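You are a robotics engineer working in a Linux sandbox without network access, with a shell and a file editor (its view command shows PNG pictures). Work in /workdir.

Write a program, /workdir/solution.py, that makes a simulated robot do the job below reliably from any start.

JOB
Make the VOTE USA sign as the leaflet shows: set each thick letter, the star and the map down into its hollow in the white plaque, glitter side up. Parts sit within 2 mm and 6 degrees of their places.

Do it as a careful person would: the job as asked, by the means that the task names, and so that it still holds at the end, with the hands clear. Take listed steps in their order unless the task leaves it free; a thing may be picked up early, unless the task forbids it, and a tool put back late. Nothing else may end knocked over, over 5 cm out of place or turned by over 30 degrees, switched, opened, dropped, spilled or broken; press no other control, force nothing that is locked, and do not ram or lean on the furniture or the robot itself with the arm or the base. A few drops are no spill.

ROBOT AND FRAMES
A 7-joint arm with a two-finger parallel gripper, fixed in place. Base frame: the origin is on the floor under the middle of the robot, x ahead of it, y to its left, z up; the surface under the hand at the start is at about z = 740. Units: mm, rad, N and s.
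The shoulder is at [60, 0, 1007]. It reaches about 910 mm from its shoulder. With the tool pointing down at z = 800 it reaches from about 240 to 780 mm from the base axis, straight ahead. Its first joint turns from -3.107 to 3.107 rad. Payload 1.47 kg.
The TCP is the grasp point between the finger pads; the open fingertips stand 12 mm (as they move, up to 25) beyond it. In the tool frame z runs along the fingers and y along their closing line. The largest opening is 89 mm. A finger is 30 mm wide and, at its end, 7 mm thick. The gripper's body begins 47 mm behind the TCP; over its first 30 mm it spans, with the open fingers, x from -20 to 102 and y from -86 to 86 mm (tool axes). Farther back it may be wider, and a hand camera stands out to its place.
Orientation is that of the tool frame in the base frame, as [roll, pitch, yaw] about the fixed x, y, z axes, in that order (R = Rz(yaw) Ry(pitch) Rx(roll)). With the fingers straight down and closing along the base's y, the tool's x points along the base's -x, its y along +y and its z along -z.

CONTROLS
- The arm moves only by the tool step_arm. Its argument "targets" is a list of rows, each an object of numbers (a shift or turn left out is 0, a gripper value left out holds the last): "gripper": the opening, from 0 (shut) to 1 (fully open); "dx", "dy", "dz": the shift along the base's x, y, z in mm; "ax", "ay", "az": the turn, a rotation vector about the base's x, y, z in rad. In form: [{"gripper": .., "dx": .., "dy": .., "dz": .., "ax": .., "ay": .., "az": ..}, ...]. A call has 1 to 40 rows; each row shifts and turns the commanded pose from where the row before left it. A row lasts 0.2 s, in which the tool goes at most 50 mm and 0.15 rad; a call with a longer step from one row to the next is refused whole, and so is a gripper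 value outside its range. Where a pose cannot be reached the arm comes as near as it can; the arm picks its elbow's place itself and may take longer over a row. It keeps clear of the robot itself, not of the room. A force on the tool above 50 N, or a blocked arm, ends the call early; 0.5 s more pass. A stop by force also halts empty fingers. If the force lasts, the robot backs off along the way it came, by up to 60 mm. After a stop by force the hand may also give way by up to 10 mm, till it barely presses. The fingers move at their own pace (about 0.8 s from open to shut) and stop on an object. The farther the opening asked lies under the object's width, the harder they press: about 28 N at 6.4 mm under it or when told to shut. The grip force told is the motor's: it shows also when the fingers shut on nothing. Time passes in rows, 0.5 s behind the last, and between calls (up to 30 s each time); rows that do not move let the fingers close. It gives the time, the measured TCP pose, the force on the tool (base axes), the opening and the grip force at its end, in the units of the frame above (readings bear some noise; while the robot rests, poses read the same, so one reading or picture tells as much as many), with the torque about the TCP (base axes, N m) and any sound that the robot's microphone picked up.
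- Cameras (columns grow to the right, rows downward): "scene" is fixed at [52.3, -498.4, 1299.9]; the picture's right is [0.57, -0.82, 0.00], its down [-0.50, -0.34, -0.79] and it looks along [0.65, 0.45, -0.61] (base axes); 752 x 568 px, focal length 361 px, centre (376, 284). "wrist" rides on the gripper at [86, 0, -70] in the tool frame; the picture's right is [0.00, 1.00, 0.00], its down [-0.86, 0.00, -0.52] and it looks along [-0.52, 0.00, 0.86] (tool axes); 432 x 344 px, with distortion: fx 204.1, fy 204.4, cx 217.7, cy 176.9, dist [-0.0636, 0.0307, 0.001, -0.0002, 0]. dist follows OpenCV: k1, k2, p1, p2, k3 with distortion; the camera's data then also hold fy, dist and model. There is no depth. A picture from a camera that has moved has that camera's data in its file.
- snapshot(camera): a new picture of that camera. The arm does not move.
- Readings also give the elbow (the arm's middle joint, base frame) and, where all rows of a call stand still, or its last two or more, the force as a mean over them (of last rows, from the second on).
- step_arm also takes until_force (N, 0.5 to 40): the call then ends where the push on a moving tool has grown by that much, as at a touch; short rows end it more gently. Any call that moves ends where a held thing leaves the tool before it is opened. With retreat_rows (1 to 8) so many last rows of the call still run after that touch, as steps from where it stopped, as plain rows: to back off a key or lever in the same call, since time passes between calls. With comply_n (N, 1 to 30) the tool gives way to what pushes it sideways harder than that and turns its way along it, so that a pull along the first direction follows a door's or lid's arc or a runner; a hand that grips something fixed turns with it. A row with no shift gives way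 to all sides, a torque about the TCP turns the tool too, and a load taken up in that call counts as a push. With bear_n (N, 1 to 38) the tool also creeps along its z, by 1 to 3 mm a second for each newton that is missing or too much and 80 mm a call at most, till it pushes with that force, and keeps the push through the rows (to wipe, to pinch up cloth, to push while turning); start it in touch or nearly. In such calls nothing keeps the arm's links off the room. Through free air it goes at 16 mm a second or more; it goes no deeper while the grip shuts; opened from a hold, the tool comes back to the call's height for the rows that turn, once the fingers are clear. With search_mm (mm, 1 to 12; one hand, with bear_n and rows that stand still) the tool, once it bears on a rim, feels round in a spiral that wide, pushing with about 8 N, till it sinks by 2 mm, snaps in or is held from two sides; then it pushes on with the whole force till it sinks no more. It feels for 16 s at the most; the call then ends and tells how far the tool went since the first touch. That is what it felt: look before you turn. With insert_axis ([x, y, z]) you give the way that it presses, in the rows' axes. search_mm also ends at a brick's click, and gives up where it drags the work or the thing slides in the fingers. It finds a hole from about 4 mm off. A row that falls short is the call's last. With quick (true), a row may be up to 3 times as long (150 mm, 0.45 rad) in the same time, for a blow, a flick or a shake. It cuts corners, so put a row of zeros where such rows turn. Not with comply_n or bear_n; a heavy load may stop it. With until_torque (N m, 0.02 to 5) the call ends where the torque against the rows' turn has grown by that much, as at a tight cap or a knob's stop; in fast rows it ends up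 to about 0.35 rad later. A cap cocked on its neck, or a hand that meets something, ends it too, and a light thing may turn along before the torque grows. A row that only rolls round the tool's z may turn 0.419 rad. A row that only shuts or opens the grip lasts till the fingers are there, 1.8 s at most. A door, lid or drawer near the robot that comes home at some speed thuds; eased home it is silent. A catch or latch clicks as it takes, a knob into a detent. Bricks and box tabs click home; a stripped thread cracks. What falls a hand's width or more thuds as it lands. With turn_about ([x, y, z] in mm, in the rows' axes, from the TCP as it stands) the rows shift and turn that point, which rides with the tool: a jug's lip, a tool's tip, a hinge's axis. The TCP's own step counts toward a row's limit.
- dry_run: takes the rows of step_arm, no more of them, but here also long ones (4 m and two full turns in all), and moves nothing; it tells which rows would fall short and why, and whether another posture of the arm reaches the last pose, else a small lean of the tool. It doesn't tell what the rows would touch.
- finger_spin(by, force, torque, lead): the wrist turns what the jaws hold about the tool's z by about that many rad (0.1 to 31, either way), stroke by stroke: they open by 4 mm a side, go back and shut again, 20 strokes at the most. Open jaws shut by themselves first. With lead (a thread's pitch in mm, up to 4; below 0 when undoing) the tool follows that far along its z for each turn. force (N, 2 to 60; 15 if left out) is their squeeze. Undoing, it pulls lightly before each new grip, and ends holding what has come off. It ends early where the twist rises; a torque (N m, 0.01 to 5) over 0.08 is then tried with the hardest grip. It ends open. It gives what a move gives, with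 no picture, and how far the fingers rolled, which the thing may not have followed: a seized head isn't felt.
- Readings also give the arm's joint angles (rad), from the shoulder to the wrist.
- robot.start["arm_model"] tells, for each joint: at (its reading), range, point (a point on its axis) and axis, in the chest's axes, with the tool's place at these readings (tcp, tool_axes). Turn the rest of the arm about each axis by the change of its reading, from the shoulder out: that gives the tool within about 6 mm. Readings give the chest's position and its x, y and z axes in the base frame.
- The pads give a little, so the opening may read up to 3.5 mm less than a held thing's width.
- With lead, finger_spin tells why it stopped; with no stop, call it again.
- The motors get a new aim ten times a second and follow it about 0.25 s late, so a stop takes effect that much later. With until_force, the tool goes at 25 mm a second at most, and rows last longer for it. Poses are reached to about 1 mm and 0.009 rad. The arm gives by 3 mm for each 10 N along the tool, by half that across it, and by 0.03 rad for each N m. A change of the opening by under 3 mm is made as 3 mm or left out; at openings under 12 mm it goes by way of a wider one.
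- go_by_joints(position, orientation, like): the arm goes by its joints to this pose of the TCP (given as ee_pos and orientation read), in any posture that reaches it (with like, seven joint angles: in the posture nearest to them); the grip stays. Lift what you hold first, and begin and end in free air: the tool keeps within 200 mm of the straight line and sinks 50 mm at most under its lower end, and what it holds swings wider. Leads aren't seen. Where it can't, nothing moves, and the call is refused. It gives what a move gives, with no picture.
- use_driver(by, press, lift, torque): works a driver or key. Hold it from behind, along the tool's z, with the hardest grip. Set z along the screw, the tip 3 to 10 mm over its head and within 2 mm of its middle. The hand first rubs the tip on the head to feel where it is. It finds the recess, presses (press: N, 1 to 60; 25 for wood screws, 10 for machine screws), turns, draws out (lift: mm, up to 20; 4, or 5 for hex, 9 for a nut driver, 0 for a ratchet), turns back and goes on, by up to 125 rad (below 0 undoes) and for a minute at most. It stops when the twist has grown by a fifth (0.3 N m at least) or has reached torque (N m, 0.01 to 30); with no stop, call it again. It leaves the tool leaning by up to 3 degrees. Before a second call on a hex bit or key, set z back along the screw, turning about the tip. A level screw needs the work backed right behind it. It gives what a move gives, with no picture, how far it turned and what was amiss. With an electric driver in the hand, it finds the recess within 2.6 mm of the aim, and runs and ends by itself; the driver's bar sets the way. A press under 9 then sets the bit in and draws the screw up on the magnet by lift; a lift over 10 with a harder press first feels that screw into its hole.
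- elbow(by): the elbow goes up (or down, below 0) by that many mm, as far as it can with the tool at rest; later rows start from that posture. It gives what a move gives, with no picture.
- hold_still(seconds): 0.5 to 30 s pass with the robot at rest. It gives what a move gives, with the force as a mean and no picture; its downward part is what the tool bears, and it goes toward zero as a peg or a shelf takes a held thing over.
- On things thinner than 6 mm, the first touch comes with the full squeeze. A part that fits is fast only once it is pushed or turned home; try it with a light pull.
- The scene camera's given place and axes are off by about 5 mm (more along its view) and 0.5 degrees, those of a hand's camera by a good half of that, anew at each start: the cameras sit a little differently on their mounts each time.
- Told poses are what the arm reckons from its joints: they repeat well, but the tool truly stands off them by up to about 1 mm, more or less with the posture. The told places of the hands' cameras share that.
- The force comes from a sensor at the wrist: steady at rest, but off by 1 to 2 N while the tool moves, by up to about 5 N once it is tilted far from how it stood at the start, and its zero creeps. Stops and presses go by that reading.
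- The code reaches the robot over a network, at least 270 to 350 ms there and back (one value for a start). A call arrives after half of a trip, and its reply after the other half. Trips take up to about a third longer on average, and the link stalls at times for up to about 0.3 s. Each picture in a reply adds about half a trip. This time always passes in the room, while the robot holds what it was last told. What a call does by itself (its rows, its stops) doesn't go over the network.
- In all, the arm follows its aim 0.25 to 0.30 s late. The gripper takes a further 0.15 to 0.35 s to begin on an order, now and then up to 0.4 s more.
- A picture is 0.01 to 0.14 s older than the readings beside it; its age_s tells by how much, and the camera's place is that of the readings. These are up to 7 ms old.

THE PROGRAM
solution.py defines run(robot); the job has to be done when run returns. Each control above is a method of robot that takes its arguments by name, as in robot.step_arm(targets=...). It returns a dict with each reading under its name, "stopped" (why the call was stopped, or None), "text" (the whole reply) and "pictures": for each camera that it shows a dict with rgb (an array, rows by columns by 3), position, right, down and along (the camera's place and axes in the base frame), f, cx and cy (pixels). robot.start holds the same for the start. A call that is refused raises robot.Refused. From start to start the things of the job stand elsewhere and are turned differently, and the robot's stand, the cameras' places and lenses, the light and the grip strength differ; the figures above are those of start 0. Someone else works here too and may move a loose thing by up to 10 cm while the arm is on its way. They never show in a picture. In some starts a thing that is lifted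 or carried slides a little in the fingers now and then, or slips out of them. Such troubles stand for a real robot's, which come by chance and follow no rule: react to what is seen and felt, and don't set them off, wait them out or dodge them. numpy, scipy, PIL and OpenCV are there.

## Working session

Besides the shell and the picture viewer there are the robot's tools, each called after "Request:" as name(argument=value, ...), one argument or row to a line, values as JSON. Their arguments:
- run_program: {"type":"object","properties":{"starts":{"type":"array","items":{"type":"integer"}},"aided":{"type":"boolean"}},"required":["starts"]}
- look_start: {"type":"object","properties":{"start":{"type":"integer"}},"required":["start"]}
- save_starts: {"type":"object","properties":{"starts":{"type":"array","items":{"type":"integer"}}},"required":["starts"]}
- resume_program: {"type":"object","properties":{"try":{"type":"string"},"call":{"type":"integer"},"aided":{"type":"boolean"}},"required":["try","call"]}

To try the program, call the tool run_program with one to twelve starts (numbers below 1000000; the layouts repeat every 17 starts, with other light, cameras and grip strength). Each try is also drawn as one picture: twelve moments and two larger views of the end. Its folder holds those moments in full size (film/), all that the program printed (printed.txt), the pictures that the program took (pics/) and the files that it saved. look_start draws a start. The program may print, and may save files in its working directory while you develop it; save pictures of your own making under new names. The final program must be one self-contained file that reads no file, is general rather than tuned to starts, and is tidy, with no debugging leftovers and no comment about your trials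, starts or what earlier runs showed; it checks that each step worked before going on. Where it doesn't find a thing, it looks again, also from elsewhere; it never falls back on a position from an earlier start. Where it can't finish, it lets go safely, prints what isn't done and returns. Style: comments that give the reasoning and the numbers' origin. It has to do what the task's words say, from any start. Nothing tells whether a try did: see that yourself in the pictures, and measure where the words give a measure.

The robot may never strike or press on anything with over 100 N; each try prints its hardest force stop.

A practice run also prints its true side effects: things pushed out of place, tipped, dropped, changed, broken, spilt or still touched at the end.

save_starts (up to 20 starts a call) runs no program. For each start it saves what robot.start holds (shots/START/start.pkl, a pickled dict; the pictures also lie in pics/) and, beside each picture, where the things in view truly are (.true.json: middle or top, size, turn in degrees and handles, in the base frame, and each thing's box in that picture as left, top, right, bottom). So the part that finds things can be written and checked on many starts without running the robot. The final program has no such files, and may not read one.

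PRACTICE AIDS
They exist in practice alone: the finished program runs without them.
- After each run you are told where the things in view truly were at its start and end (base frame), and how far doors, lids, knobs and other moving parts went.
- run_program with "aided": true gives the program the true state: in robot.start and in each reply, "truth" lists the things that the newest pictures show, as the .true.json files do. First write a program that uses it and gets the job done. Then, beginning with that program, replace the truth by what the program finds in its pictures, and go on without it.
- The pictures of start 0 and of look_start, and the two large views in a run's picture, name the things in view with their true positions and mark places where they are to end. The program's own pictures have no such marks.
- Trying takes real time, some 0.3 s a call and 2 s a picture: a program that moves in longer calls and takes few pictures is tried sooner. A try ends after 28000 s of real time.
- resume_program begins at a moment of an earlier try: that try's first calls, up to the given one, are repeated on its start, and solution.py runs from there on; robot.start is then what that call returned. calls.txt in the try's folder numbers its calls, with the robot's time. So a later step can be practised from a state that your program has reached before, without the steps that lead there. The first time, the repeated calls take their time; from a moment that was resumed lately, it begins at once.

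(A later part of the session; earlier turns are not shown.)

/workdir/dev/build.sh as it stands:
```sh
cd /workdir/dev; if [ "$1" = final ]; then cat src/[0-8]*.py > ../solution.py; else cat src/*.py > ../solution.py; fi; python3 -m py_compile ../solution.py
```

```bash
cd /workdir; sh dev/build.sh; sed -n 1250,1700p solution.py
```

```text
            if not self.move(self.aim + np.r_[shift, turn, 0]):
                return

    def open_to(self, opening):
        self.gripped = None
        self.reading = self.robot.step_arm(targets=[{"gripper": float(min(opening / FULL_OPENING, 1))}])

    def grip(self):
        self.open_to(0)
        self.gripped = self.opening

    def look(self):
        picture = self.robot.snapshot(camera="wrist")["pictures"]["wrist"]
        return View(picture, self.mount, (self.position, self.rotation, self.opening))

# ---------------------------------------------------------------- the job

SURE = 0.7  # share of an outline that has to lie on edges for a thing to count as recognised
RELEASE = 3.0  # by which each pad opens from a seated part
OVER_LEAFLET = 285.0  # TCP over the plaque at which the fingertips pass over the leaflet
RESCUES = 6  # steps spent on a lost part before the others go first; a face-down one takes three or four

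# Where a part is tried in its hollow: the middle, then two rings of a lattice finer than the play.
# The third number turns it, in mm at its farthest point.
OFFSETS = np.array([(0, 0, 0), (0.7, 0, 0), (-0.7, 0, 0), (0, 0, 0.7), (0, 0, -0.7)]
                   + [(*(0.7 * unit(np.radians(angle))), 0) for angle in (60, 240, 120, 300)]
                   + [(*(1.3 * unit(np.radians(angle))), 0) for angle in (30, 210, 150, 330, 90, 270)])


class GiveUp(Exception):
    """The job cannot go on."""


class Job:
    def __init__(self, robot):
        self.robot, self.arm = robot, Arm(robot)
        self.room = None
        self.plaque, self.top = None, 740.0 + PLAQUE_HEIGHT  # the top is measured by touch later
        self.loose = {}  # part: its last Sighting
        self.seated = []
        self.lost = {}  # part: near where it slipped out or leans
        self.overturned = {}  # part: the room that it takes up, as (shape, pose, top)
        self.rescues = collections.Counter()  # part: steps spent on getting it back
        self.disturbed = False  # something has fallen on the plaque or been fetched from it
        self.hold = None

    # ------------------------------------------------------------ getting about

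    def travel(self, goal):
        """Go to a pose by a free way; False if there is none or the arm was stopped."""
        arm, carrying = self.arm, self.hold is not None
        arm.lean = np.zeros(3)
        way = self.room.route(arm.aim, goal, arm.opening, carrying)
        return way is not None and all(arm.go(pose, step=20 if carrying else 40) for pose in way)

    @property
    def level(self):
        """The height of travel; it clears a lost part that has fallen on top of others."""
        return self.room.z + HOVER + (22 if self.lost else 0)

    def hover(self, poses):
        return np.where(np.arange(5) == 2, self.level, poses)

    def straighten(self):
        """If the arm is askew, set it right, high over the plaque, where there is room to turn.

        With the hand 430 mm out the upper arm stands nearly upright, so the hand sways little. On
        the way it turns no more than it must, since it may start close to the wall.
        """
        arm, outward = self.arm, bearing(self.plaque)
        if not arm.is_askew:
            return
        turn = np.clip(bearing(arm.aim) - arm.aim[3], -2.4, 2.4)
        spot = np.r_[SHOULDER[:2] + 430 * unit(outward), self.top + OVER_LEAFLET, outward - turn, 0]
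        if self.room is None:
            arm.go(spot)
        elif not self.travel(spot):
            return
        arm.straighten()

    def look_down(self, xy, higher=0, skip=0, slant=(0, 0)):
        """A view from as straight above a point, or as near to a slant, as the room allows; or None."""
        target = np.r_[xy[:2], self.room.z + PART_HEIGHT]
        poses = self.room.viewpoints(target, self.level + higher, self.arm.camera, self.arm.aim[3], slant)
        for pose in poses[skip::10][:4]:
            if self.travel(pose):
                if self.arm.opening < FULL_OPENING - 3:
                    self.arm.open_to(FULL_OPENING)
                return self.arm.look()
        return None

    def things(self, but=None):
        """What lies on the table, as (shape, pose, top)."""
        return ([(PLAQUE, self.plaque, self.top)]
                + [(part, self.home(part), self.seated_top) for part in self.seated if part is not but]
                + [(part, seen.pose, seen.top) for part, seen in self.loose.items() if part is not but]
                + [thing for part, thing in self.overturned.items() if part is not but and part in self.lost])

    def home(self, part):
        return compose(self.plaque, part.home)

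    @property
    def seated_top(self):
        return self.top - HOLLOW_DEPTH + PART_HEIGHT

    # ------------------------------------------------------------ learning the place

    def spot_plaque(self):
        """The plaque's rough pose. The arm may hide it from the fixed camera; then it draws back and
        looks round, turning gently, since nothing is known of the room yet."""
        arm = self.arm
        outward, scene = bearing(arm.aim), View(self.robot.start["pictures"]["scene"])
        side = np.sign(outward - arm.aim[3]) or 1
        for turn in (None, 2.4, 1.3, 0, -1.3, -2.4):
            if turn is not None:
                arm.lift_to(max(self.top + OVER_LEAFLET, arm.aim[2]))
                back = np.r_[SHOULDER[:2] + 310 * unit(outward), arm.aim[2:]]
                if arm.go(back) and not arm.go(np.r_[back[:3], outward - side * turn, 0], until_force=TOUCH):
                    arm.go(back)
                scene = View(self.robot.snapshot(camera="scene")["pictures"]["scene"])
            pose, score = max((spot_plaque(view, (350, 0), 550, self.top) for view in (scene, arm.look())),
                              key=lambda found: found[1])
            if score > 0.4:
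                return pose
        raise GiveUp("the plaque was not found")

    def circle_plaque(self):
        """Views from high above the plaque, all round; they give its pose and a first calibration."""
        arm = self.arm
        high = self.top + OVER_LEAFLET
        arm.lift_to(max(high, arm.aim[2]))
        for _ in range(3):
            self.straighten()
            outward = bearing(self.plaque)
            spot = np.r_[self.plaque[:2] - 30 * unit(outward), high]
            side = np.sign(bearing(arm.aim) - arm.aim[3]) or 1
            views = []
            for turn in (2.4, 1.4, 0.45, -0.45, -1.4, -2.4):
                arm.go(np.r_[spot, outward - side * turn, 0])
                views.append(arm.look())
            self.plaque, _ = spot_plaque(views[-1], self.plaque, 130, self.top)
            plaque, _, mount, shares = calibrate(views, self.plaque, self.top, arm.mount, (10, 6, 3, 2))
            if shares.min() > 0.6:  # otherwise it was moved between the views
                self.plaque, arm.mount = plaque, mount
                for view in views:
                    view.set_mount(mount)
                return views
        raise GiveUp("the plaque could not be measured")

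    def measure_room(self, views):
        """Find the table's front, then go along it, looking ahead, to its end; then the leaflet."""
        arm, z = self.arm, self.top - PLAQUE_HEIGHT
        front = find_front(views, self.plaque, z)
        if front is None:
            raise GiveUp("the table's edge was not found")
        end, u, along = None, 0.0, []
        for _ in range(4):
            for turn in (-0.35, 0.35):  # two views, so that the fingers hide nothing in both
                pose = unwound(np.r_[placed([u, 130], front), arm.aim[2], front[2] + np.pi + turn, 0])
                pose[3] = bearing(pose) + np.clip(pose[3] - bearing(pose), -2.4, 2.4)
                if reachable(pose):
                    arm.go(pose)
                    along.append(arm.look())
            end = find_end(views + along, front, self.plaque, z)
            room_left = 350 if end is None else local(end[:2], front)[0] - u
            if room_left < 280:
                break
            u += room_left - 230
        if end is None:
            end = compose(front, [u + 230, 0, 0])  # the table goes on farther than the arm can reach
        self.room = Room(end, z, find_leaflet(views + along, end, z))

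    def feel(self, places, height):
        """The height that the shut fingers feel at one of these places, within 10 mm; or None."""
        arm, tip = self.arm, fingertip(0)
        poses = unwound([np.r_[xy[:2], height + tip, arm.aim[3] + turn, 0]
                         for xy in places for turn in np.radians(np.arange(0, 360, 15))])
        poses = poses[reachable(poses) & (self.room.clearance(poses, 0) > TIGHT)]
        for pose in poses[np.argsort(abs(poses[:, 3] - arm.aim[3]), kind="stable")][:3]:
            arm.open_to(0)
            if self.travel(self.hover(pose)):
                arm.lift_to(pose[2] + 10)
                touched = not arm.lower_to(pose[2] - 10, step=1.5)
                height = arm.position[2] - tip
                self.let_go(0)
                return height if touched else None
        return None

    def touch_plaque(self):
        """Feel the plaque's height, on the bare strip between its two rows."""
        top = self.feel(placed([[-20, 0], [-70, 0], [30, 0]], self.plaque), self.top)
        if top is not None:
            self.top, self.room.z = top, top - PLAQUE_HEIGHT
        return top is not None

    def refine_camera(self, high_views):
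        """Add close views of both ends of the plaque, from either side, to the calibration."""
        arm, views = self.arm, []
        arm.lift_to(self.room.z + 110)
        arm.open_to(FULL_OPENING)
        for turn, x in ((1.5, -60), (1.5, 60), (0, 0), (-1.5, 60), (-1.5, -60)):
            pose = np.r_[placed([x, 0], self.plaque), self.room.z + 110, 0, 0]
            pose[3] = bearing(pose) + turn * np.sign(high_views[-1].hand[1][1, 0] or 1)
            if reachable(pose) and self.room.clearance(pose, FULL_OPENING) > MARGIN and self.travel(pose):
                views.append(arm.look())
        plaque, _, mount, shares = calibrate(high_views + views, self.plaque, self.top, arm.mount, (5, 3, 2, 2))
        if len(views) < 2 or shares.min() < 0.6:
            return False
        self.plaque, arm.mount = plaque, mount
        return True

    def learn_place(self):
        self.plaque = self.spot_plaque()
        for _ in range(3):
            views = self.circle_plaque()
            self.measure_room(views)
            if self.touch_plaque() and self.refine_camera(views):
                return
        raise GiveUp("the camera could not be calibrated")

    # ------------------------------------------------------------ keeping track of things

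    def track_plaque(self, view):
        """Measure the plaque anew in this view; if it has been moved, find it. False if that fails."""
        empty = [part for part in PARTS if part not in self.seated]
        pose, top, (seen, matched) = fit_plaque([view], self.plaque, self.top, empty)
        if matched < 0.5 * seen or seen < 40:
            pose, _ = spot_plaque(view, self.plaque, 130, self.top)
            pose, top, (seen, matched) = fit_plaque([view], pose, self.top, empty)
        if matched < 0.5 * seen or seen < 40:
            return False
        self.plaque = pose
        return True

    def review_plaque(self):
        """Measure the plaque anew from high enough to see it whole, even if it has been moved."""
        for skip in (0, 4, 8):
            view = self.look_down(self.plaque, 150, skip)
            if view and self.track_plaque(view):
                return
        raise GiveUp("the plaque was not found again")

    def missing(self):
        return [part for part in PARTS if part not in self.seated and part not in self.loose]

    def recognise(self, view, xy, half, res):
        """Bring the loose parts within half of a point up to date. Gives the places where something
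        looks like a part without being recognised, the likeliest first."""
        top = self.room.z + PART_HEIGHT
        grid, matches = match_parts(view, [part for part in PARTS if part not in self.seated], xy, half, top, res)
        on_table = ((self.room.inset(grid.xy) > 0) & (self.room.gap(grid.points) > 5)
                    & (PLAQUE.distance(grid.points, self.plaque) > 0))
        found, likeness = [], 0
        for part, (score, yaw) in matches.items():
            pose, best = grid.peak(score * on_table, yaw)
            if best > 0.3:
                found.append((part, fit_part([view], part, pose, top)))
            # The pale star and map match about 0.2 lower than the letters.
            likeness = np.maximum(likeness, (score + (0 if part.gold else 0.2)) * on_table)
        taken = []
        for part, seen in sorted(found, key=lambda pair: -pair[1].share):
            if seen.share > SURE and all(np.linalg.norm(seen.pose[:2] - other) > 20 for other in taken):
                self.loose = {other: known for other, known in self.loose.items()
                              if np.linalg.norm(known.pose[:2] - seen.pose[:2]) > 20}
                self.loose[part] = seen
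                taken.append(seen.pose[:2])
        for shape, pose, _ in self.things():
            likeness = likeness * (shape.distance(grid.points, pose) > 12)
        places = []
        while np.max(likeness) > 0.55:
            place, _ = grid.peak(likeness, likeness)
            places.append(place[:2])
            likeness *= np.linalg.norm(grid.xy - place[:2], axis=-1) > 35
        return places

    def search(self, wanted):
        """Look over the table until the wanted parts are found; then closely at doubtful places."""
        spots = [(u, v) for row, u in enumerate(np.arange(-90, -OWN_LENGTH, -180))
                 for v in ((90, 230, 370) if row == 0 else (220, 80) if row % 2 else (80, 220))]
        doubtful = []
        for spot in placed(np.array(spots, float), self.room.table):
            if not set(wanted) & set(self.missing()):
                return
            view = self.look_down(spot, 100)
            doubtful += self.recognise(view, spot, 150, 1.5) if view else []
        visited = []
        for place in doubtful:
            known = visited + [seen.pose[:2] for seen in self.loose.values()]
            if set(wanted) & set(self.missing()) and all(np.linalg.norm(xy - place) > 25 for xy in known):
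                visited.append(place)
                view = self.look_down(place)
                if view:
                    self.recognise(view, place, 60, 1.0)

    def locate(self, part):
        """A fresh view from above in which the part is recognised, or None."""
        for _ in range(4):
            if part not in self.loose:
                self.search([part])
            if part not in self.loose:
                return None
            xy = self.loose.pop(part).pose[:2]
            for skip, half in ((0, 60), (3, 120)):  # the second view is from elsewhere, against glare
                view = self.look_down(xy, 20 * skip, skip)
                if view:
                    self.recognise(view, xy, half, 1.0)
                if part in self.loose:
                    if skip == 0 and np.linalg.norm(self.loose[part].pose[:2] - xy) < 15:
                        return view
                    break
        return None

    # ------------------------------------------------------------ choosing grips

    def grip_costs(self, grips, pose, underside, slack, things):
        """Tool poses for these grips on a part at this pose, and how awkward each is (inf: impossible)."""
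        poses = tool_for(grips.tool, pose, underside)
        openings = grips.width + 2 * slack
        room = np.minimum(self.room.clearance(poses, openings), self.room.clearance(self.hover(poses), openings))
        cost = np.full(len(poses), np.inf)
        good = reachable(poses) & (room > TIGHT) & (openings < FULL_OPENING)
        fingers = finger_gap(poses[good], openings[good], things)
        cost[good] = np.where(fingers > 2, 4 / np.maximum(fingers, 1) + 15 / room[good], np.inf)
        return poses, cost

    def setting_costs(self, part):
        """The grips that can set a part into its hollow, what each costs there, and the part's turn
        against the hollow (other than 0 only for a symmetric part)."""
        grips = grips_of(part, SETTING_TILTS, SETTING_TIPS)
        twists = np.arange(part.symmetry) * 2 * np.pi / part.symmetry
        # Across the part's height the fingers come to stand in the free strips beside its row.
        costs = np.array([2 * abs(np.sin(grips.tool[:, 3] + twist)) + self.grip_costs(
            grips, self.home(part) + [0, 0, twist], self.top - HOLLOW_DEPTH, RELEASE, self.things(but=part))[1]
            for twist in twists])
        cost = costs.min(0) + 6 * abs(grips.tool[:, 4]) - 0.4 * grips.firmness + 0.03 * grips.width
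        good = np.isfinite(cost) & (grips.firmness > 3)
        return Grip(*(column[good] for column in grips)), cost[good], twists[costs.argmin(0)][good]

    def setting_grip(self, part):
        """The best grip by which a part can be taken where it lies and set into its hollow:
        (tool pose, width, turn of the part against its hollow), or None."""
        grips, there, twists = self.setting_costs(part)
        poses, here = self.grip_costs(grips, self.loose[part].pose, self.room.z, SLACK, self.things(but=part))
        if not np.isfinite(here).any():
            return None
        k = np.argmin(here + there)
        return poses[k], grips.width[k], twists[k]

    def shifting_grip(self, part, seen, grips, slack=SLACK):
        """The best of these grips by which a part can be taken where it is seen: (tool pose, width), or None."""
        poses, cost = self.grip_costs(grips, seen.pose, seen.top - PART_HEIGHT, slack, self.things(but=part))
        cost += 4 * abs(grips.tool[:, 4]) - 0.4 * grips.firmness + 0.02 * grips.width
        cost += 25 * np.cross(seen.lean, tool_axes(poses)[..., 1])[:, 2] ** 2  # the sides that still stand upright
        k = np.argmin(cost)
        return (poses[k], grips.width[k]) if np.isfinite(cost[k]) else None

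    def roomy_poses(self, part, seen, tool, width):
        """Poses on free table, the best first, to which a part that is gripped with the tool at this
        pose can be carried, and where it can then be taken by a grip that sets it into its hollow."""
        others = self.things(but=part)
        spots = corners(np.arange(60 - OWN_LENGTH, -60, 15), np.arange(55, 330, 15), [self.room.z])
        spots = placed(spots, self.room.table)
        free = np.min([shape.distance(spots, pose) for shape, pose, _ in others], 0) - part.radius
        free = np.minimum(free, self.room.gap(spots) - part.radius - 10)
        cost = 0.01 * np.linalg.norm(spots[:, :2] - self.plaque[:2], axis=1) + 100 / np.clip(free, 1, 40)
        # Left of the plaque it would lie among the next job's things.
        cost += 3 * (local(spots, self.room.table)[:, 0] < local(self.plaque[:2], self.room.table)[0])
        grips, there, _ = self.setting_costs(part)
        inner = np.r_[local(tool[:2], seen.pose), tool[2] - seen.top + PART_HEIGHT, tool[3] - seen.pose[2], tool[4]]
        now = Grip(inner[None], np.array([width]), None)
        tried = []
        for spot in spots[np.argsort(cost)][np.sort(cost) < 20]:
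            if any(np.linalg.norm(spot - other) < 40 for other in tried):
                continue
            tried.append(spot)
            poses = [np.r_[spot[:2], yaw] for yaw in np.radians(np.arange(0, 360, 20))]
            costs = [self.grip_costs(now, pose, self.room.z, SLACK, others)[1][0]
                     + np.min(there + self.grip_costs(grips, pose, self.room.z, SLACK + 3, others)[1], initial=np.inf)
                     + 0.2 * abs(wrap(pose[2] + inner[3] - bearing(spot))) for pose in poses]
            for k in np.argsort(costs)[:min(np.isfinite(costs).sum(), 3)]:
                if self.room.route(self.hover(tool), self.hover(tool_for(inner, poses[k], 0)), width, True):
                    yield poses[k]
                    break

    def righting_poses(self, part, tilt, aside):
        """Tool poses with this tilt, the best first, at which the held part can be set on open table
        and has room to fall over by aside along the tool's y."""
        room, others = self.room, self.things(but=part)
        spots = placed(corners(np.arange(70 - OWN_LENGTH, -70, 20), np.arange(70, 330, 20), [room.z]), room.table)
        poses = unwound([np.r_[spot[:2], room.z + 36, yaw, tilt] for spot in spots for yaw in np.arange(0, 6.2, 0.26)])
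        poses = poses[reachable(poses) & reachable(self.hover(poses)) & reachable(poses * [1, 1, 1, 1, 0])]
        places = to_base(poses, np.array([[0, -aside / 2, 22], [0, aside, 22]]))
        free = np.min([shape.distance(places, pose) for shape, pose, _ in others]
                      + [room.gap(places) - 30, room.inset(places[..., :2]) - 20], (0, 2))
        gap = np.minimum(room.clearance(poses, 60), room.clearance(poses * [1, 1, 1, 1, 0], 60))
        cost = (300 / np.clip(free - part.radius, 1, 45) + 0.5 * abs(poses[:, 3] - self.arm.aim[3])
                + 0.01 * np.linalg.norm(poses[:, :2] - self.arm.aim[:2], axis=1))
        good = (gap > TIGHT) & (free > part.radius)
        return poses[good][np.argsort(cost[good])][::10]

    def dragging_way(self, part):
        """How a fingertip on its top can pull a part towards the open: (tool pose, shift), or None."""
        seen, others, room = self.loose[part], self.things(but=part), self.room
        steps = np.linspace(0, 1, 14)[:, None, None]
        ways = np.vstack([length * unit(room.table[2] + np.radians(np.arange(0, 360, 10)))
                          for length in (40, 80, 130)])
        swept = at_height(placed(trace(part.outer, 4)[0], seen.pose) + (steps * ways)[:, :, None], room.z)
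        near = np.min([shape.distance(swept, pose) for shape, pose, _ in others], 0).min(-1)
        wall, edge = room.gap(swept).min(-1), room.inset(swept[..., :2]).min(-1)
        far = np.linalg.norm(swept.mean(2)[..., :2] - SHOULDER[:2], axis=-1)
        ease = np.minimum(wall, 80) + 2 * np.minimum(near, 20) - 0.5 * np.maximum(far - 680, 0)
        gain = ease[-1] - ease[0] - 0.05 * np.linalg.norm(ways, axis=1)
        for gap, enough in ((near, 3), (wall, 5), (edge, 15)):
            gain[(gap < np.minimum(gap[0], enough) - 0.5).any(0)] = 0
        # The fingers' lowest edge bears on the part behind its middle, so that it cannot tip forward.
        core = placed(part.core, seen.pose)
        poses = np.array([(0, 0, 0, yaw, tilt) for yaw in room.table[2] + np.radians(np.arange(0, 360, 2.5))
                          for tilt in DRAGGING_TILTS])
        lowest = np.outer(np.sign(poses[:, 4]), [-FINGER_WIDTH / 2, 0, 0]) + [0, 0, fingertip(0)]
        poses[:, :3] = [0, 0, seen.top] - np.einsum("nij,nj->ni", tool_axes(poses), lowest)

        def gaps(poses):
            return np.where(reachable(poses), room.clearance(poses, 0), 0)

        for way in ways[np.argsort(-gain)[:np.sum(gain > 5)]]:
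            ahead = np.r_[seen.pose[:2], np.arctan2(way[1], way[0])]
            spots = placed([(-6, aside) for aside in (0, -2.5, 2.5, -5, 5)], ahead)
            spots = core[np.argmin(np.linalg.norm(core - spots[:, None], axis=-1), 1)]
            starts = unwound(np.vstack([poses + np.r_[spot, 0, 0, 0] for spot in spots]))
            starts = starts[gaps(starts) > TIGHTEST]
            track = starts + steps * np.r_[way, 0, 0, 0]
            gap = gaps(np.concatenate([track, self.hover(track[[0, -1]])])).min(0)
            good = (gap > TIGHTEST) & (finger_gap(starts, 0 * gap, others) > 2)
            if good.any():
                aside = abs(local(starts[:, :2], ahead)[:, 1])
                return starts[good][np.argmax((np.minimum(gap, 20) - 5 * abs(starts[:, 4]) - 0.2 * aside)[good])], way
        return None

    # ------------------------------------------------------------ handling

    def pick(self, part, top_view, pose, width):
        """Take a part with the tool at this pose; False if it is not where it was or was not caught."""
        arm, seen = self.arm, self.loose[part]
        arm.open_to(width + 2 * SLACK)
        if not self.travel(self.hover(pose)):
            return False
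        again = fit_part([top_view, arm.look()], part, seen.pose, seen.top, play=0.3)
        if again.share < 0.4 or np.linalg.norm(again.pose[:2] - seen.pose[:2]) > 1.5:
            return False
        arm.lift_to(pose[2] + 20)
        arm.settle(pose)
```

Request:
run_program(
  starts=[303,302],
)

```text
start 303: the program ran to its end; ended at 882 s after 516 calls; force stops 0; side effects: none; picture: runs/045_start303/film.png
truly, at the start (base frame, mm): sign plaque middle [421.0, -9.0, 749.0], turned -93.0 degrees; thick v letter middle [337.0, -350.0, 748.0], turned -55.0 degrees; thick o letter middle [361.0, -227.0, 748.0], turned -86.0 degrees; thick t letter middle [446.0, -281.0, 748.0], turned 133.0 degrees; thick e letter middle [577.0, -365.0, 748.0], turned 154.0 degrees; thick u letter middle [453.0, -185.0, 748.0], turned 122.0 degrees; thick s letter middle [322.0, -426.0, 748.0], turned -28.0 degrees; thick a letter middle [294.0, -192.0, 748.0], turned -107.0 degrees; thick red star middle [489.0, -383.0, 748.0], turned -45.0 degrees; thick glitter map inlay middle [290.0, -88.0, 748.0], turned 11.0 degrees; sign leaflet middle [644.0, -103.0, 873.0], turned -92.0 degrees; thumb nut middle [340.0, 291.0, 746.0], turned -90.0 degrees; clamp frame middle [455.0, 340.0, 757.0], turned -88.0 degrees; frame rest middle [455.0, 340.0, 746.0], turned -90.0 degrees; thumb nut middle [320.0, 349.0, 746.0], turned -90.0 degrees
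truly, at the end (base frame, mm): sign plaque middle [421.0, -9.0, 749.0], turned -93.0 degrees; thick v letter middle [459.0, 87.0, 760.0], turned -95.0 degrees; thick o letter middle [456.0, 36.0, 760.0], turned -150.0 degrees; thick t letter middle [453.0, -13.0, 760.0], turned -93.0 degrees; thick e letter middle [451.0, -55.0, 760.0], turned -93.0 degrees; thick u letter middle [395.0, 89.0, 760.0], turned -93.0 degrees; thick s letter middle [392.0, 45.0, 760.0], turned 89.0 degrees; thick a letter middle [390.0, -4.0, 760.0], turned -93.0 degrees; thick red star middle [444.0, -107.0, 760.0], turned 123.0 degrees; thick glitter map inlay middle [386.0, -83.0, 760.0], turned -93.0 degrees; sign leaflet middle [644.0, -103.0, 873.0], turned -92.0 degrees; thumb nut middle [340.0, 291.0, 746.0], turned -90.0 degrees; clamp frame middle [455.0, 340.0, 757.0], turned -88.0 degrees; frame rest middle [455.0, 340.0, 746.0], turned -90.0 degrees; thumb nut middle [320.0, 349.0, 746.0], turned -90.0 degrees; thumb nut middle [340.0, 407.0, 746.0], turned -90.0 degrees
All nine parts sit in their hollows.

start 302: the program ran to its end; ended at 828 s after 468 calls; force stops 0; side effects: none; picture: runs/045_start302/film.png
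truly, at the start (base frame, mm): sign plaque middle [457.0, 338.0, 749.0], turned -44.0 degrees; thick v letter middle [614.0, 59.0, 748.0], turned -89.0 degrees; thick o letter middle [487.0, 144.0, 748.0], turned 173.0 degrees; thick t letter middle [558.0, 198.0, 748.0], turned 50.0 degrees; thick e letter middle [697.0, 71.0, 748.0], turned -28.0 degrees; thick u letter middle [558.0, 108.0, 748.0], turned -41.0 degrees; thick s letter middle [337.0, 250.0, 748.0], turned -176.0 degrees; thick a letter middle [845.0, 244.0, 748.0], turned 6.0 degrees; thick red star middle [780.0, 123.0, 748.0], turned -17.0 degrees; thick glitter map inlay middle [648.0, 172.0, 748.0], turned 4.0 degrees; sign leaflet middle [631.0, 429.0, 873.0], turned -45.0 degrees
truly, at the end (base frame, mm): sign plaque middle [457.0, 338.0, 749.0], turned -44.0 degrees; thick v letter middle [409.0, 430.0, 760.0], turned -44.0 degrees; thick o letter middle [445.0, 394.0, 760.0], turned 9.0 degrees; thick t letter middle [480.0, 360.0, 760.0], turned -44.0 degrees; thick e letter middle [511.0, 330.0, 760.0], turned -44.0 degrees; thick u letter middle [365.0, 383.0, 760.0], turned -44.0 degrees; thick s letter middle [396.0, 352.0, 760.0], turned -45.0 degrees; thick a letter middle [432.0, 319.0, 760.0], turned -45.0 degrees; thick red star middle [545.0, 292.0, 760.0], turned 171.0 degrees; thick glitter map inlay middle [489.0, 262.0, 760.0], turned -45.0 degrees; sign leaflet middle [631.0, 429.0, 873.0], turned -45.0 degrees; thumb nut middle [141.0, 482.0, 746.0], turned -45.0 degrees; clamp frame middle [188.0, 597.0, 757.0], turned -43.0 degrees; frame rest middle [188.0, 597.0, 746.0], turned -45.0 degrees; thumb nut middle [86.0, 508.0, 746.0], turned -45.0 degrees; thumb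 nut middle [59.0, 564.0, 746.0], turned -45.0 degrees
All nine parts sit in their hollows.
```

```bash
cd /workdir; sed -n 1700,2074p solution.py
```

```text
        arm.settle(pose)
        down = arm.lower_to(pose[2])
        close = fit_part([arm.look()], part, again.pose, again.top)
        if not down or close.share < 0.3 or np.linalg.norm(close.pose[:2] - again.pose[:2]) > 3:
            arm.lift_to(self.level)
            return False
        arm.grip()
        if abs(arm.opening + 1.5 - width) > 4:
            self.let_go(width + 2 * SLACK)
            return False
        level = arm.pose[[0, 1, 3]]  # the pads centre the part between them and partly square it
        found, planned = relative(again.pose, level), relative(seen.pose, pose[[0, 1, 3]])
        held = compose(level, [found[0], planned[1], planned[2] + wrap(found[2] - planned[2]) / 2])
        del self.loose[part]
        self.lost.pop(part, None)
        self.lift(part, seen._replace(pose=held))
        return True

    def lift(self, part, seen):
        arm = self.arm
        origin = np.r_[seen.pose[:2], seen.top - PART_HEIGHT] - arm.position
        self.hold = Hold(part, origin @ arm.rotation, seen.pose[2] - arm.pose[3], arm.opening)
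        arm.lift_to(self.level)

    def let_go(self, opening):
        self.hold = None
        self.arm.open_to(opening)
        self.arm.lift_to(self.level)

    def tool_at(self, pose, underside):
        """The tool pose that brings the held part to this pose, with its underside at this height."""
        tool = np.r_[0, 0, 0, pose[2] - self.hold.heading, self.arm.aim[4]]
        tool[:3] = np.r_[pose[:2], underside] - tool_axes(tool) @ self.hold.origin
        return unwound(tool)

    def set_down(self, pose):
        """Set the held part on the table at this pose; False if that cannot be done."""
        arm, goal = self.arm, self.tool_at(pose, self.room.z)
        if not self.travel(self.hover(goal)):
            return False
        arm.lift_to(goal[2] + PART_HEIGHT + 12)
        arm.lower_to(goal[2] - 4)
        if arm.position[2] > goal[2] + PART_HEIGHT - 3:  # it stands on something
            arm.lift_to(self.level)
            return False
        self.loose[self.hold.part] = Sighting(pose, self.room.z + PART_HEIGHT, 1)
        self.let_go(self.hold.opening + 2 * SLACK)
        return True

    def insert(self, twist):
        """Set the held part into its hollow; False if it does not go in.

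        The errors of sight and arm together are about as large as the clearance, and the plaque is
        too light to be searched on under pressure. So the part is lowered with a light touch, and
        lifted and moved a little for as long as it lands on the rim.
        """
        arm, part, taken, views = self.arm, self.hold.part, self.hold, []

        def goal(offset=(0, 0, 0)):
            x, y, turn = offset
            pose = self.home(part) + np.r_[turned([x, y], arm.aim[3]), twist + turn / part.radius]
            return self.tool_at(pose, self.top - HOLLOW_DEPTH)

        def sight():
            views.append(arm.look())
            self.hold = fit_hold(views[-2:], taken)
            face = self.hold.top_face(views[-1])
            top = at_height(placed(part.outer, face), face[3])
            return self.track_plaque(views[-1].without(np.vstack([top, top - [0, 0, PART_HEIGHT]])))

        for _ in range(3):
            over = self.hover(goal())
            if not (self.travel(over) and sight()):
                return False
            if np.linalg.norm(self.hover(goal()) - over) < 5:
                break
        floor = goal()[2]
        arm.move(goal() + [0, 0, HOLLOW_DEPTH + 16, 0, 0])
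        arm.lower_to(floor + HOLLOW_DEPTH + 2.5)
        for count, offset in enumerate(OFFSETS):
            if count % 5 == 0 and not sight():
                break
            arm.settle(goal(offset), self.hold.origin)
            arm.lower_to(floor - 3, step=1)
            over_rim = arm.position[2] - floor - HOLLOW_DEPTH
            if over_rim < -2.5:
                self.seated.append(part)
                self.let_go(self.hold.opening + 1.5 + 2 * RELEASE)
                return True
            if abs(over_rim) > 1.5:  # the part has slid in the fingers and has to be taken anew
                break
            arm.lift_to(arm.position[2] + 2)
        arm.lift_to(self.level)
        return False

    def is_seated(self, part):
        """A part that leans on the rim of its hollow stands at least 3 mm too high in the middle."""
        top = self.feel([self.home(part)], self.seated_top)
        return top is not None and abs(top - self.seated_top) < 2

    def confirm(self, part):
        if not self.is_seated(part):
            self.seated.remove(part)
            self.lost[part] = self.home(part)[:2]

    def shift(self, part, view):
        """Carry a part to a roomy spot; False if there is no way to."""
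        seen = self.loose[part]
        grip = self.shifting_grip(part, seen, grips_of(part, SHIFTING_TILTS, SHIFTING_TIPS))
        if grip is None or next(self.roomy_poses(part, seen, *grip), None) is None:
            return False
        if self.pick(part, view, *grip):
            self.put_away(itertools.chain(self.roomy_poses(part, seen, *grip), [seen.pose]))
        return True

    def drag(self, part):
        """Pull a part that the open fingers cannot get at towards the open; False if there is no way to."""
        arm, seen, plan = self.arm, self.loose[part], self.dragging_way(part)
        if plan is None:
            return False
        pose, way = plan
        arm.open_to(0)
        if not self.travel(self.hover(pose)):
            return False
        arm.settle(pose)
        if not arm.lower_to(pose[2] - 6, step=1.5) and arm.position[2] < pose[2] + 4:
            arm.lift_to(arm.aim[2] - 2)  # about 6 N, as the arm gives
            arm.move(arm.aim + np.r_[way, 0, 0, 0], step=5)
            self.loose[part] = seen._replace(pose=seen.pose + np.r_[way, 0])
        arm.lift_to(self.level)
        return True

    def make_room(self, part, view):
        """Move a part to where it can be gripped; False if there is no way to."""
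        return self.shift(part, view) or self.drag(part)

    def move_neighbour(self, part, xy, within):
        """Move the nearest part that may be in the way of the one at xy; False if none can be moved."""
        distance = {other: np.linalg.norm(seen.pose[:2] - xy)
                    for other, seen in self.loose.items() if other is not part}
        for other in sorted(distance, key=distance.get):
            view = distance[other] < within and self.locate(other)
            if view and self.make_room(other, view):
                return True
        return False

    def put_away(self, poses):
        """Set the held part down at the first of these poses that works."""
        if not any(self.set_down(pose) for pose in poses):
            raise GiveUp("a part could not be set down")

    # ------------------------------------------------------------ mishaps

    def after_slip(self):
        """Note where the held part got lost. If it still hangs in the fingers, set it down first."""
        arm = self.arm
        self.lost[self.hold.part], self.disturbed = arm.position[:2], True
        arm.open_to(0)
        if arm.opening > 4:
            arm.lower_to(self.room.z + fingertip(0))
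        self.let_go(arm.opening + 1.5 + 2 * RELEASE)

    def catch(self, part, shape, seen, tilts=SHIFTING_TILTS):
        """Take up a fallen part as if it had this level shape; False if it was not caught.

        It may lean, so the fingers open wide and go down by touch, as deep as its neighbours allow.
        """
        arm = self.arm
        grips = (self.shifting_grip(part, seen, grips_of(shape, tilts, tips), slack)
                 for tips, slack in itertools.product((3.5, 7.5, 11.5), (2 * SLACK, SLACK)))
        grip = next(filter(None, grips), None)
        if grip is None or self.room.inset(seen.pose[:2]) < 0:
            return False
        pose, width = grip
        opening = width + 2 * SLACK
        if finger_gap(pose[None], np.array([opening + 2 * SLACK]), self.things(but=part))[0] > 2:
            opening += 2 * SLACK
        arm.open_to(opening)
        if not self.travel(self.hover(pose)):
            return False
        self.disturbed = True
        narrow = max(width - 14, 0)  # no farther, since the fingertips swing down as they shut
        if not arm.lower_to(pose[2]):
            arm.lift_to(arm.position[2] + 1 + fingertip(narrow) - fingertip(opening))
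        arm.open_to(narrow)
        if abs(arm.opening - width) > 10:
            self.let_go(opening)
            return False
        arm.grip()
        self.lift(part, seen)
        return True

    def retrieve(self, part, seen, drop):
        """Take a part that is still face up off what it lies on, and set it on the table, on its
        lowest corner; False if it was not caught."""
        if not self.catch(part, part, seen):
            return False
        arm, hold = self.arm, self.hold
        self.hold = hold._replace(origin=hold.origin - drop * arm.rotation[2])
        tool = self.tool_at(seen.pose, seen.top - PART_HEIGHT - drop)
        self.put_away(self.roomy_poses(part, seen._replace(top=seen.top - drop), tool, hold.opening + 1.5))
        del self.lost[part]
        return True

    def turn_up(self, part, body):
        """Bring a part one step nearer to lying face up on the table; False if it was not caught.

        From wherever it is, it is carried to open table. If it stands, it is pushed over there. If
        it lies flat on its face, or stands so low that a push would only slide it, the hand tilts
        from one side to the other on the way, which stands it on end.
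        """
        arm, (shape, seen) = self.arm, stand_in(part, body)
        height = np.ptp(prism(part, 2)[0] @ body.axes[2])
        low = height < 2 * PART_HEIGHT - 1 if is_standing(body) else body.axes[2, 2] < -0.96
        turning = low and self.catch(part, shape, seen, TURNING_TILTS)
        if not (turning or self.catch(part, shape, seen)):
            return False
        tilt = sum(TURNING_TILTS) - arm.aim[4] if turning else arm.aim[4]
        # The side of its back, along the tool's y.
        back = -np.sign(body.axes[:, 2] @ arm.rotation[:, 1]) if is_standing(body) and not low else 0
        if not any(self.travel(self.hover(pose)) for pose in self.righting_poses(part, tilt, 28 * back)):
            raise GiveUp("there is no room to turn a part over")
        arm.lower_to(self.room.z + 20)
        self.lost[part] = (arm.position + arm.rotation @ self.hold.origin)[:2]
        self.let_go(self.hold.opening + 2 * SLACK)
        if back:
            self.push_over(self.lost[part], back * arm.rotation[:2, 1], height)
        return True

    def push_over(self, xy, way, height):
        """Tip a standing part onto its back, by a push near its top; lower down it would only slide."""
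        arm, start = self.arm, PART_HEIGHT / 2 + 2 * FINGER_END + 5
        pose = np.r_[xy - start * way, self.room.z + height - 9 + fingertip(0), arm.aim[3], 0]
        arm.open_to(0)
        if self.travel(self.hover(pose)) and arm.lower_to(pose[2]):
            # Its top edge rises by about 4 mm as it tips, and has to pass its foot by some way.
            arm.move(pose + np.r_[(start + 14) * way, 4, 0, 0], step=2, until_force=2 * TOUCH)
        arm.lift_to(self.level)

    def examine(self, part, xy):
        """The Body of a lost part near this point, from slanting views all round; or None."""
        views = [self.look_down(xy, 0, slant=0.55 * unit(self.room.table[2] + angle)) for angle in np.arange(5) * 1.26]
        views = [view for view in views if view]
        if len(views) < 3:
            return None
        body = Traces(views, xy, self.room, self.things(but=part)).find(part, 25)
        return body if body.score > (0.35 if part.gold else 0.25) else None

    def fetch(self, part, views, centre, ruled_out):
        """Look in these views for a part that does not lie face up on the table, and help it on."""
        for seen in spot_fallen(views, part, centre, self.room.z, self.things()):
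            if self.retrieve(part, *upright(part, seen)):
                return True
        xy = Traces(views, centre, self.room, self.things()).find(part, 130, ruled_out).middle[:2]
        body = self.examine(part, xy)
        if body is None:
            ruled_out.append(xy)
            return False
        points = prism(part, 2)[0] @ body.axes.T
        hull = Shape(cv2.convexHull(points[:, :2].copy())[:, 0])
        self.overturned[part] = hull, np.r_[body.middle[:2], 0], body.middle[2] + points[:, 2].max()
        return self.turn_up(part, body) or self.move_neighbour(part, body.middle[:2], 70)

    def rescue(self, part):
        """Find a lost part and bring it nearer to lying on the table; False if it is not found."""
        xy, ruled_out = self.lost[part], []
        self.loose.pop(part, None)
        self.overturned.pop(part, None)
        self.arm.lift_to(self.level)
        self.review_plaque()
        if np.linalg.norm(xy - self.home(part)[:2]) < 15 and self.is_seated(part):  # it fell into place
            self.seated.append(part)
            del self.lost[part]
            return True
        for turn, centre in enumerate((xy, xy, *placed([[-65, 0], [65, 0]], self.plaque))):
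            views, places = [], []
            asides = 45 * unit(0.7 * turn + np.arange(4) * np.pi / 2)
            for view in filter(None, (self.look_down(centre + aside, 30) for aside in asides)):
                views.append(view)
                self.recognise(view, centre, 130, 1.5)
                if part in self.loose:
                    # If it lies flat on another part, two views place it 5 mm or more apart.
                    if any(np.linalg.norm(self.loose[part].pose[:2] - place) < 3 for place in places):
                        del self.lost[part]
                        return True
                    places.append(self.loose.pop(part).pose[:2])
            if views and self.fetch(part, views, centre, ruled_out):
                return True
            if turn == 0:  # it may have rolled off
                self.search([part])
            if part in self.loose:
                self.lost[part] = self.loose[part].pose[:2]
                return True
        return False

    # ------------------------------------------------------------ the work

    def attempt(self, part):
        """Bring a part one step nearer to its hollow; False if nothing can be done for it."""
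        last = self.loose[part].pose if part in self.loose else self.plaque
        view = self.locate(part)
        if view is None:  # it may lean, or lie on something
            self.lost.setdefault(part, last[:2])
            return self.rescues[part] < RESCUES
        grip, seen = self.setting_grip(part), self.loose[part]
        if grip is None:
            return self.make_room(part, view) or self.move_neighbour(part, seen.pose[:2], 150)
        pose, width, twist = grip
        if self.pick(part, view, pose, width):
            if not self.insert(twist):
                self.put_away(itertools.chain(self.roomy_poses(part, seen, pose, width), [seen.pose]))
                self.review_plaque()
            else:
                self.confirm(part)
        return True

    def place(self, part):
        """Work on a part until it sits in its hollow; whatever slips out on the way is fetched first."""
        for _ in range(20):
            self.straighten()
            fallen = next((other for other in self.lost if self.rescues[other] < RESCUES), None)
            try:
                if fallen:
                    self.rescues[fallen] += 1
                    if not self.rescue(fallen):
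                        self.rescues[fallen] = RESCUES
                elif not self.attempt(part):
                    return
            except Slipped:
                self.after_slip()
            if part in self.seated:
                return

    def check_again(self):
        """Feel the seated parts again, since what fell or was fetched may have loosened one."""
        self.review_plaque()
        for part in list(self.seated):
            self.confirm(part)
        self.disturbed = False

    def work(self):
        self.learn_place()
        self.search(PARTS)
        for turn in range(4):  # a part that was out of reach or out of sight may be found by now
            before = set(self.seated)
            self.rescues.clear()
            for part in PARTS:
                if part not in self.seated:
                    self.place(part)
            if self.disturbed:
                self.check_again()
            if len(self.seated) == len(PARTS) or (turn > 0 and set(self.seated) == before):
                return

    def withdraw(self):
        """Leave nothing in the fingers, and take the hand up from the work."""
        arm = self.arm
        if self.hold:
            arm.gripped = None
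            arm.lower_to(self.room.z + fingertip(0))
            self.let_go(arm.opening + 1.5 + 2 * RELEASE)
        if self.room:
            arm.lift_to(max(self.level, arm.aim[2]))
            self.look_down(self.plaque, 150)


def run(robot):
    job = Job(robot)
    try:
        job.work()
    except (GiveUp, robot.Refused) as reason:
        print("Stopped:", reason)
    job.withdraw()
    left = [part.name for part in PARTS if part not in job.seated]
    print("Not in the plaque: " + ", ".join(left) if left else "All nine parts sit in their hollows.")
```

```bash
cd /workdir; ls runs/044_start303/pics | head -8; cat runs/044_start303/pics/$(ls runs/044_start303/pics | grep json | sed -n 5p); python3 - <<'E'
import json,glob,os
for f in sorted(glob.glob('runs/044_start303/pics/*.json')):
    d=json.load(open(f))
    p=d.get('position'); a=d.get('along')
    import numpy as np
    p=np.array(p);a=np.array(a)
    t=(756-p[2])/a[2]
    print(os.path.basename(f)[:-5], np.round(p).astype(int), np.round((p+t*a)[:2]).astype(int), end=' | ')
E
```

```text
000_scene.json
000_scene.png
000_wrist.json
000_wrist.png
001_wrist.json
001_wrist.png
017_wrist.json
017_wrist.png
{"position": [410.6, -95.0, 1113.0], "right": [-0.9899, -0.1423, 0.005], "down": [-0.1194, 0.8483, 0.516], "along": [-0.0776, 0.5101, -0.8566], "f": 204.1, "cx": 217.7, "cy": 176.9, "fy": 204.4, "dist": [-0.0636, 0.0307, 0.001, -0.0002, 0], "model": "radial", "age_s": 0.034}000_scene [ 222  498 1300] [692 -79] | 000_wrist [ 375   36 1084] [573  36] | 001_wrist [ 375   36 1084] [574  36] | 017_wrist [ 332  -66 1112] [497  74] | 021_wrist [ 411  -95 1113] [378 118] | 024_wrist [ 475  -49 1113] [283  48] | 029_wrist [ 477   26 1113] [282 -64] | 035_wrist [ 415   75 1113] [ 373 -136] | 040_wrist [ 336   50 1113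] [ 490 -100] | 044_wrist [ 411   71 1113] [ 338 -132] | 046_wrist [ 352   71 1113] [ 426 -132] | 050_wrist [ 411 -171 1113] [ 339 -375] | 054_wrist [ 370 -167 1113] [ 406 -379] | 067_wrist [418 137 919] [425  37] | 069_wrist [440  14 920] [414 -82] | 073_wrist [507 -12 919] [407 -10] | 078_wrist [ 407 -156  919] [419 -58] | 080_wrist [441 -34 920] [421  63] | 083_wrist [ 341 -392  999] [ 323 -321] | 085_wrist [ 482 -391  999] [ 463 -320] | 089_wrist [ 622 -392  998] [ 549 -373] | 092_wrist [ 471 -212  998] [ 399 -193] | 095_wrist [ 331 -212  999] [ 260 -194] | 101_wrist [ 337 -351  898] [ 295 -351] | 1040_wrist [ 423  -10 1071] [374  75] | 108_wrist [ 387 -422  879] [ 344 -360] | 112_wrist [ 388 -422  841] [ 358 -379] | 117_wrist [455   0 880] [460  75] | 120_wrist [455   0 863] [459  64] | 136_wrist [ 361 -227  899] [ 362 -184] | 142_wrist [ 437 -270  880] [ 372 -234] | 147_wrist [ 437 -271  841] [ 392 -246] | 152_wrist [451 -50 880] [455  25] | 156_wrist [450 -51 863] [454  13] | 175_wrist [ 446 -282  900] [ 445 -239] | 179_wrist [ 506 -345  879] [ 456 -290] | 183_wrist [ 506 -345  842] [ 471 -307] | 189_wrist [ 445 -282  900] [ 424 -245] | 193_wrist [ 446 -282  960] [ 393 -251] | 195_wrist [ 380 -230  899] [ 358 -194] | 198_wrist [ 440 -292  880] [ 388 -239] | 203_wrist [ 441 -291  841] [ 405 -254] | 209_wrist [458  73 880] [455  -2] | 212_wrist [458  74 862] [455   9] | 234_wrist [ 578 -366  898] [ 535 -367] | 243_wrist [ 536 -450  861] [ 577 -364] | 246_wrist [ 535 -451  827] [ 563 -392] | 254_wrist [547 -59 862] [450 -53] | 257_wrist [547 -58 848] [463 -54] | 273_wrist [ 454 -184  899] [ 411 -184] | 279_wrist [ 410 -111  880] [ 449 -175] | 283_wrist [ 409 -111  842] [ 436 -155] | 292_wrist [392   2 880] [397  77] | 295_wrist [391   4 864] [395  69] | 313_wrist [ 423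  -11 1049] [361  52] | 315_wrist [ 427 -210  900] [ 406 -173] | 318_wrist [ 493 -265  881] [ 437 -216] | 324_wrist [ 493 -265  842] [ 454 -231] | 329_wrist [391   3 881] [395  78] | 332_wrist [391   2 863] [395  66] | 348_wrist [ 322 -426  899] [ 322 -382] | 355_wrist [ 246 -386  880] [ 312 -421] | 359_wrist [ 246 -385  842] [ 292 -410] | 365_wrist [387 -42 880] [391  33] | 368_wrist [387 -41 862] [390  24] | 383_wrist [ 293 -192  900] [ 294 -149] | 386_wrist [ 269 -275  880] [ 291 -204] | 389_wrist [ 270 -275  842] [ 285 -226] | 394_wrist [385 -91 880] [389 -16] | 397_wrist [385 -90 862] [389 -25] | 415_wrist [ 487 -385  899] [ 475 -343] | 423_wrist [ 471 -300  880] [ 483 -373] | 426_wrist [ 472 -299  841] [ 480 -350] | 438_wrist [ 423  -11 1071] [376 -94] | 440_wrist [ 522 -330  952] [ 471 -360] | 442_wrist [ 478 -285  952] [ 427 -315] | 444_wrist [ 432 -329  952] [ 381 -359] | 446_wrist [ 477 -376  952] [ 420 -360] | 449_wrist [ 488 -425  903] [ 425 -362] | 451_wrist [ 564 -381  903] [ 487 -337] | 453_wrist [ 532 -261  903] [ 447 -285] | 456_wrist [ 446 -262  902] [ 423 -347] | 461_wrist [ 412 -380  902] [ 435 -295] | 482_wrist [ 422  -11 1071] [339 -58] | 485_wrist [ 494 -306  950] [ 443 -336] | 489_wrist [ 449 -261  950] [ 398 -291] | 492_wrist [ 404 -307  952] [ 353 -336] | 495_wrist [ 449 -351  951] [ 392 -367] | 500_wrist [ 428 -263  902] [ 366 -200] | 503_wrist [ 503 -221  902] [ 441 -158] | 509_wrist [ 471 -100  901] [ 386 -124] | 514_wrist [ 384 -100  902] [ 362 -185] | 517_wrist [ 362 -175  920] [ 363 -225] | 524_wrist [ 343 -391 1021] [ 274 -351] | 527_wrist [ 484 -391 1021] [ 413 -352] | 530_wrist [ 623 -391 1021] [ 547 -370] | 533_wrist [ 473 -212 1020] [ 395 -191] | 536_wrist [ 333 -212 1021] [ 255 -191] | 540_wrist [ 332  -32 1021] [262   7] | 543_wrist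 [ 472  -31 1021] [403   8] | 546_wrist [ 471  149 1021] [402 188] | 559_wrist [ 272 -151  920] [ 228 -176] | 562_wrist [272 -31 920] [259 -79] | 564_wrist [526  50 922] [501   6] | 566_wrist [461 247 921] [436 204] | 568_wrist [ 483 -278  951] [ 455 -329] | 570_wrist [ 420 -272  951] [ 391 -323] | 573_wrist [ 414 -336  951] [ 364 -365] | 575_wrist [ 478 -341  951] [ 427 -371] | 578_wrist [ 563 -396  902] [ 501 -334] | 580_wrist [ 639 -352  902] [ 551 -352] | 583_wrist [ 593 -258  902] [ 505 -259] | 587_wrist [ 520 -232  901] [ 498 -317] | 592_wrist [ 467 -364  941] [ 495 -356] | 596_wrist [432  99 951] [376  83] | 598_wrist [382  63 951] [340  21] | 600_wrist [418  10 952] [376 -32] | 602_wrist [470  48 951] [428   6] | 605_wrist [546 -90 903] [483 -27] | 607_wrist [596 -33 902] [520  12] | 609_wrist [590  73 903] [504  50] | 612_wrist [503  72 903] [480 -13] | 614_wrist [450 -59 942] [458 -30] | 616_wrist [397 -37 952] [381 -95] | 618_wrist [381 -98 951] [ 366 -156] | 621_wrist [ 443 -114  952] [ 427 -172] | 623_wrist [459 -53 952] [ 443 -111] | 634_wrist [ 432 -221  902] [ 369 -159] | 636_wrist [ 508 -178  902] [ 446 -115] | 639_wrist [476 -59 902] [391 -82] | 642_wrist [389 -59 902] [ 366 -143] | 644_wrist [ 374 -133  902] [ 419 -210] | 650_wrist [ 346 -393 1022] [ 276 -352] | 652_wrist [ 486 -392 1022] [ 416 -351] | 654_wrist [ 626 -392 1022] [ 547 -371] | 656_wrist [ 475 -212 1022] [ 397 -191] | 659_wrist [ 335 -213 1022] [ 257 -192] | 662_wrist [ 332  -32 1021] [262   8] | 664_wrist [ 472  -31 1021] [403   9] | 667_wrist [ 471  149 1021] [402 189] | 670_wrist [ 330  147 1021] [261 187] | 675_wrist [ 675 -457  921] [ 640 -421] | 680_wrist [ 269 -148  921] [283 -99] | 682_wrist [270 -28 921] [283  20] | 685_wrist [526  50 921] [500  93] | 687_wrist [291 -87 920] [290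 -37] | 693_wrist [ 374 -109  902] [289 -90] | 696_wrist [ 374 -110  842] [324 -98] | 702_wrist [ 345 -160  903] [385 -82] | 705_wrist [ 346 -159  864] [ 375 -101] | 723_wrist [ 420  -11 1071] [337  35] | 725_wrist [ 428 -228  920] [ 385 -202] | 728_wrist [ 502 -265  902] [ 424 -228] | 731_wrist [ 503 -265  842] [ 457 -243] | 737_wrist [ 345 -161  902] [386 -83] | 740_wrist [ 347 -161  862] [ 375 -104] | 754_wrist [ 420  -10 1071] [470  72] | 808_wrist [ 421   -8 1071] [470  72] | 810_wrist [ 493 -306  951] [ 493 -248] | 812_wrist [ 448 -260  951] [ 448 -203] | 814_wrist [ 403 -305  951] [ 404 -247] | 816_wrist [ 448 -351  951] [ 448 -293] | 819_wrist [ 537 -369  902] [ 476 -307] | 821_wrist [ 589 -311  902] [ 514 -267] | 823_wrist [ 583 -207  901] [ 498 -228] | 826_wrist [ 496 -206  901] [ 473 -291] | 829_wrist [ 474 -282  920] [ 473 -331] | 833_wrist [ 343 -392 1021] [ 275 -353] | 835_wrist [ 483 -392 1021] [ 415 -352] | 839_wrist [ 623 -391 1021] [ 547 -372] | 842_wrist [ 472 -211 1021] [ 395 -191] | 845_wrist [ 333 -212 1021] [ 256 -190] | 850_wrist [ 332  -32 1021] [262   8] | 852_wrist [ 472  -31 1020] [403   9] | 855_wrist [ 471  149 1022] [402 188] | 858_wrist [ 331  148 1021] [262 188] | 861_wrist [ 483 -278  951] [ 432 -249] | 864_wrist [ 419 -272  951] [ 368 -243] | 867_wrist [ 415 -336  951] [ 364 -307] | 869_wrist [ 478 -341  952] [ 427 -312] | 871_wrist [ 540 -303  903] [ 478 -242] | 873_wrist [ 590 -245  903] [ 515 -201] | 875_wrist [ 584 -141  902] [ 500 -164] | 878_wrist [ 497 -142  903] [ 475 -226] | 880_wrist [ 474 -216  922] [ 476 -266] | 883_wrist [434 100 952] [435  41] | 886_wrist [381  63 952] [382   4] | 888_wrist [418  11 950] [418 -48] | 890_wrist [470  47 950] [470 -12] | 894_wrist [548 -55 902] [485   7] | 897_wrist [599   3 902] [522  47] |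 900_wrist [591 107 903] [506  85] | 903_wrist [504 108 902] [482  22] | 905_wrist [451 -23 941] [460   4] | 908_wrist [396 -36 951] [382 -94] | 911_wrist [380 -97 951] [ 365 -155] | 913_wrist [ 442 -114  951] [ 426 -170] | 915_wrist [457 -52 951] [ 442 -108] | 929_wrist [ 405 -220  901] [ 342 -157] | 931_wrist [ 480 -176  902] [ 418 -113] | 936_wrist [449 -56 902] [364 -79] | 940_wrist [361 -55 902] [ 339 -141] | 942_wrist [ 338 -131  921] [ 339 -181] | 946_wrist [ 343 -391 1022] [ 273 -351] | 948_wrist [ 483 -390 1022] [ 413 -350] | 950_wrist [ 624 -390 1021] [ 545 -370] | 953_wrist [ 473 -211 1021] [ 394 -191] | 956_wrist [ 333 -211 1021] [ 257 -191] | 961_wrist [ 332  -32 1020] [262   8] | 964_wrist [ 472  -32 1022] [403   8] | 967_wrist [ 471  149 1021] [401 189] | 976_wrist [ 331   99 1001] [256 228] | 979_wrist [ 421  -10 1071] [373  72] | 
```

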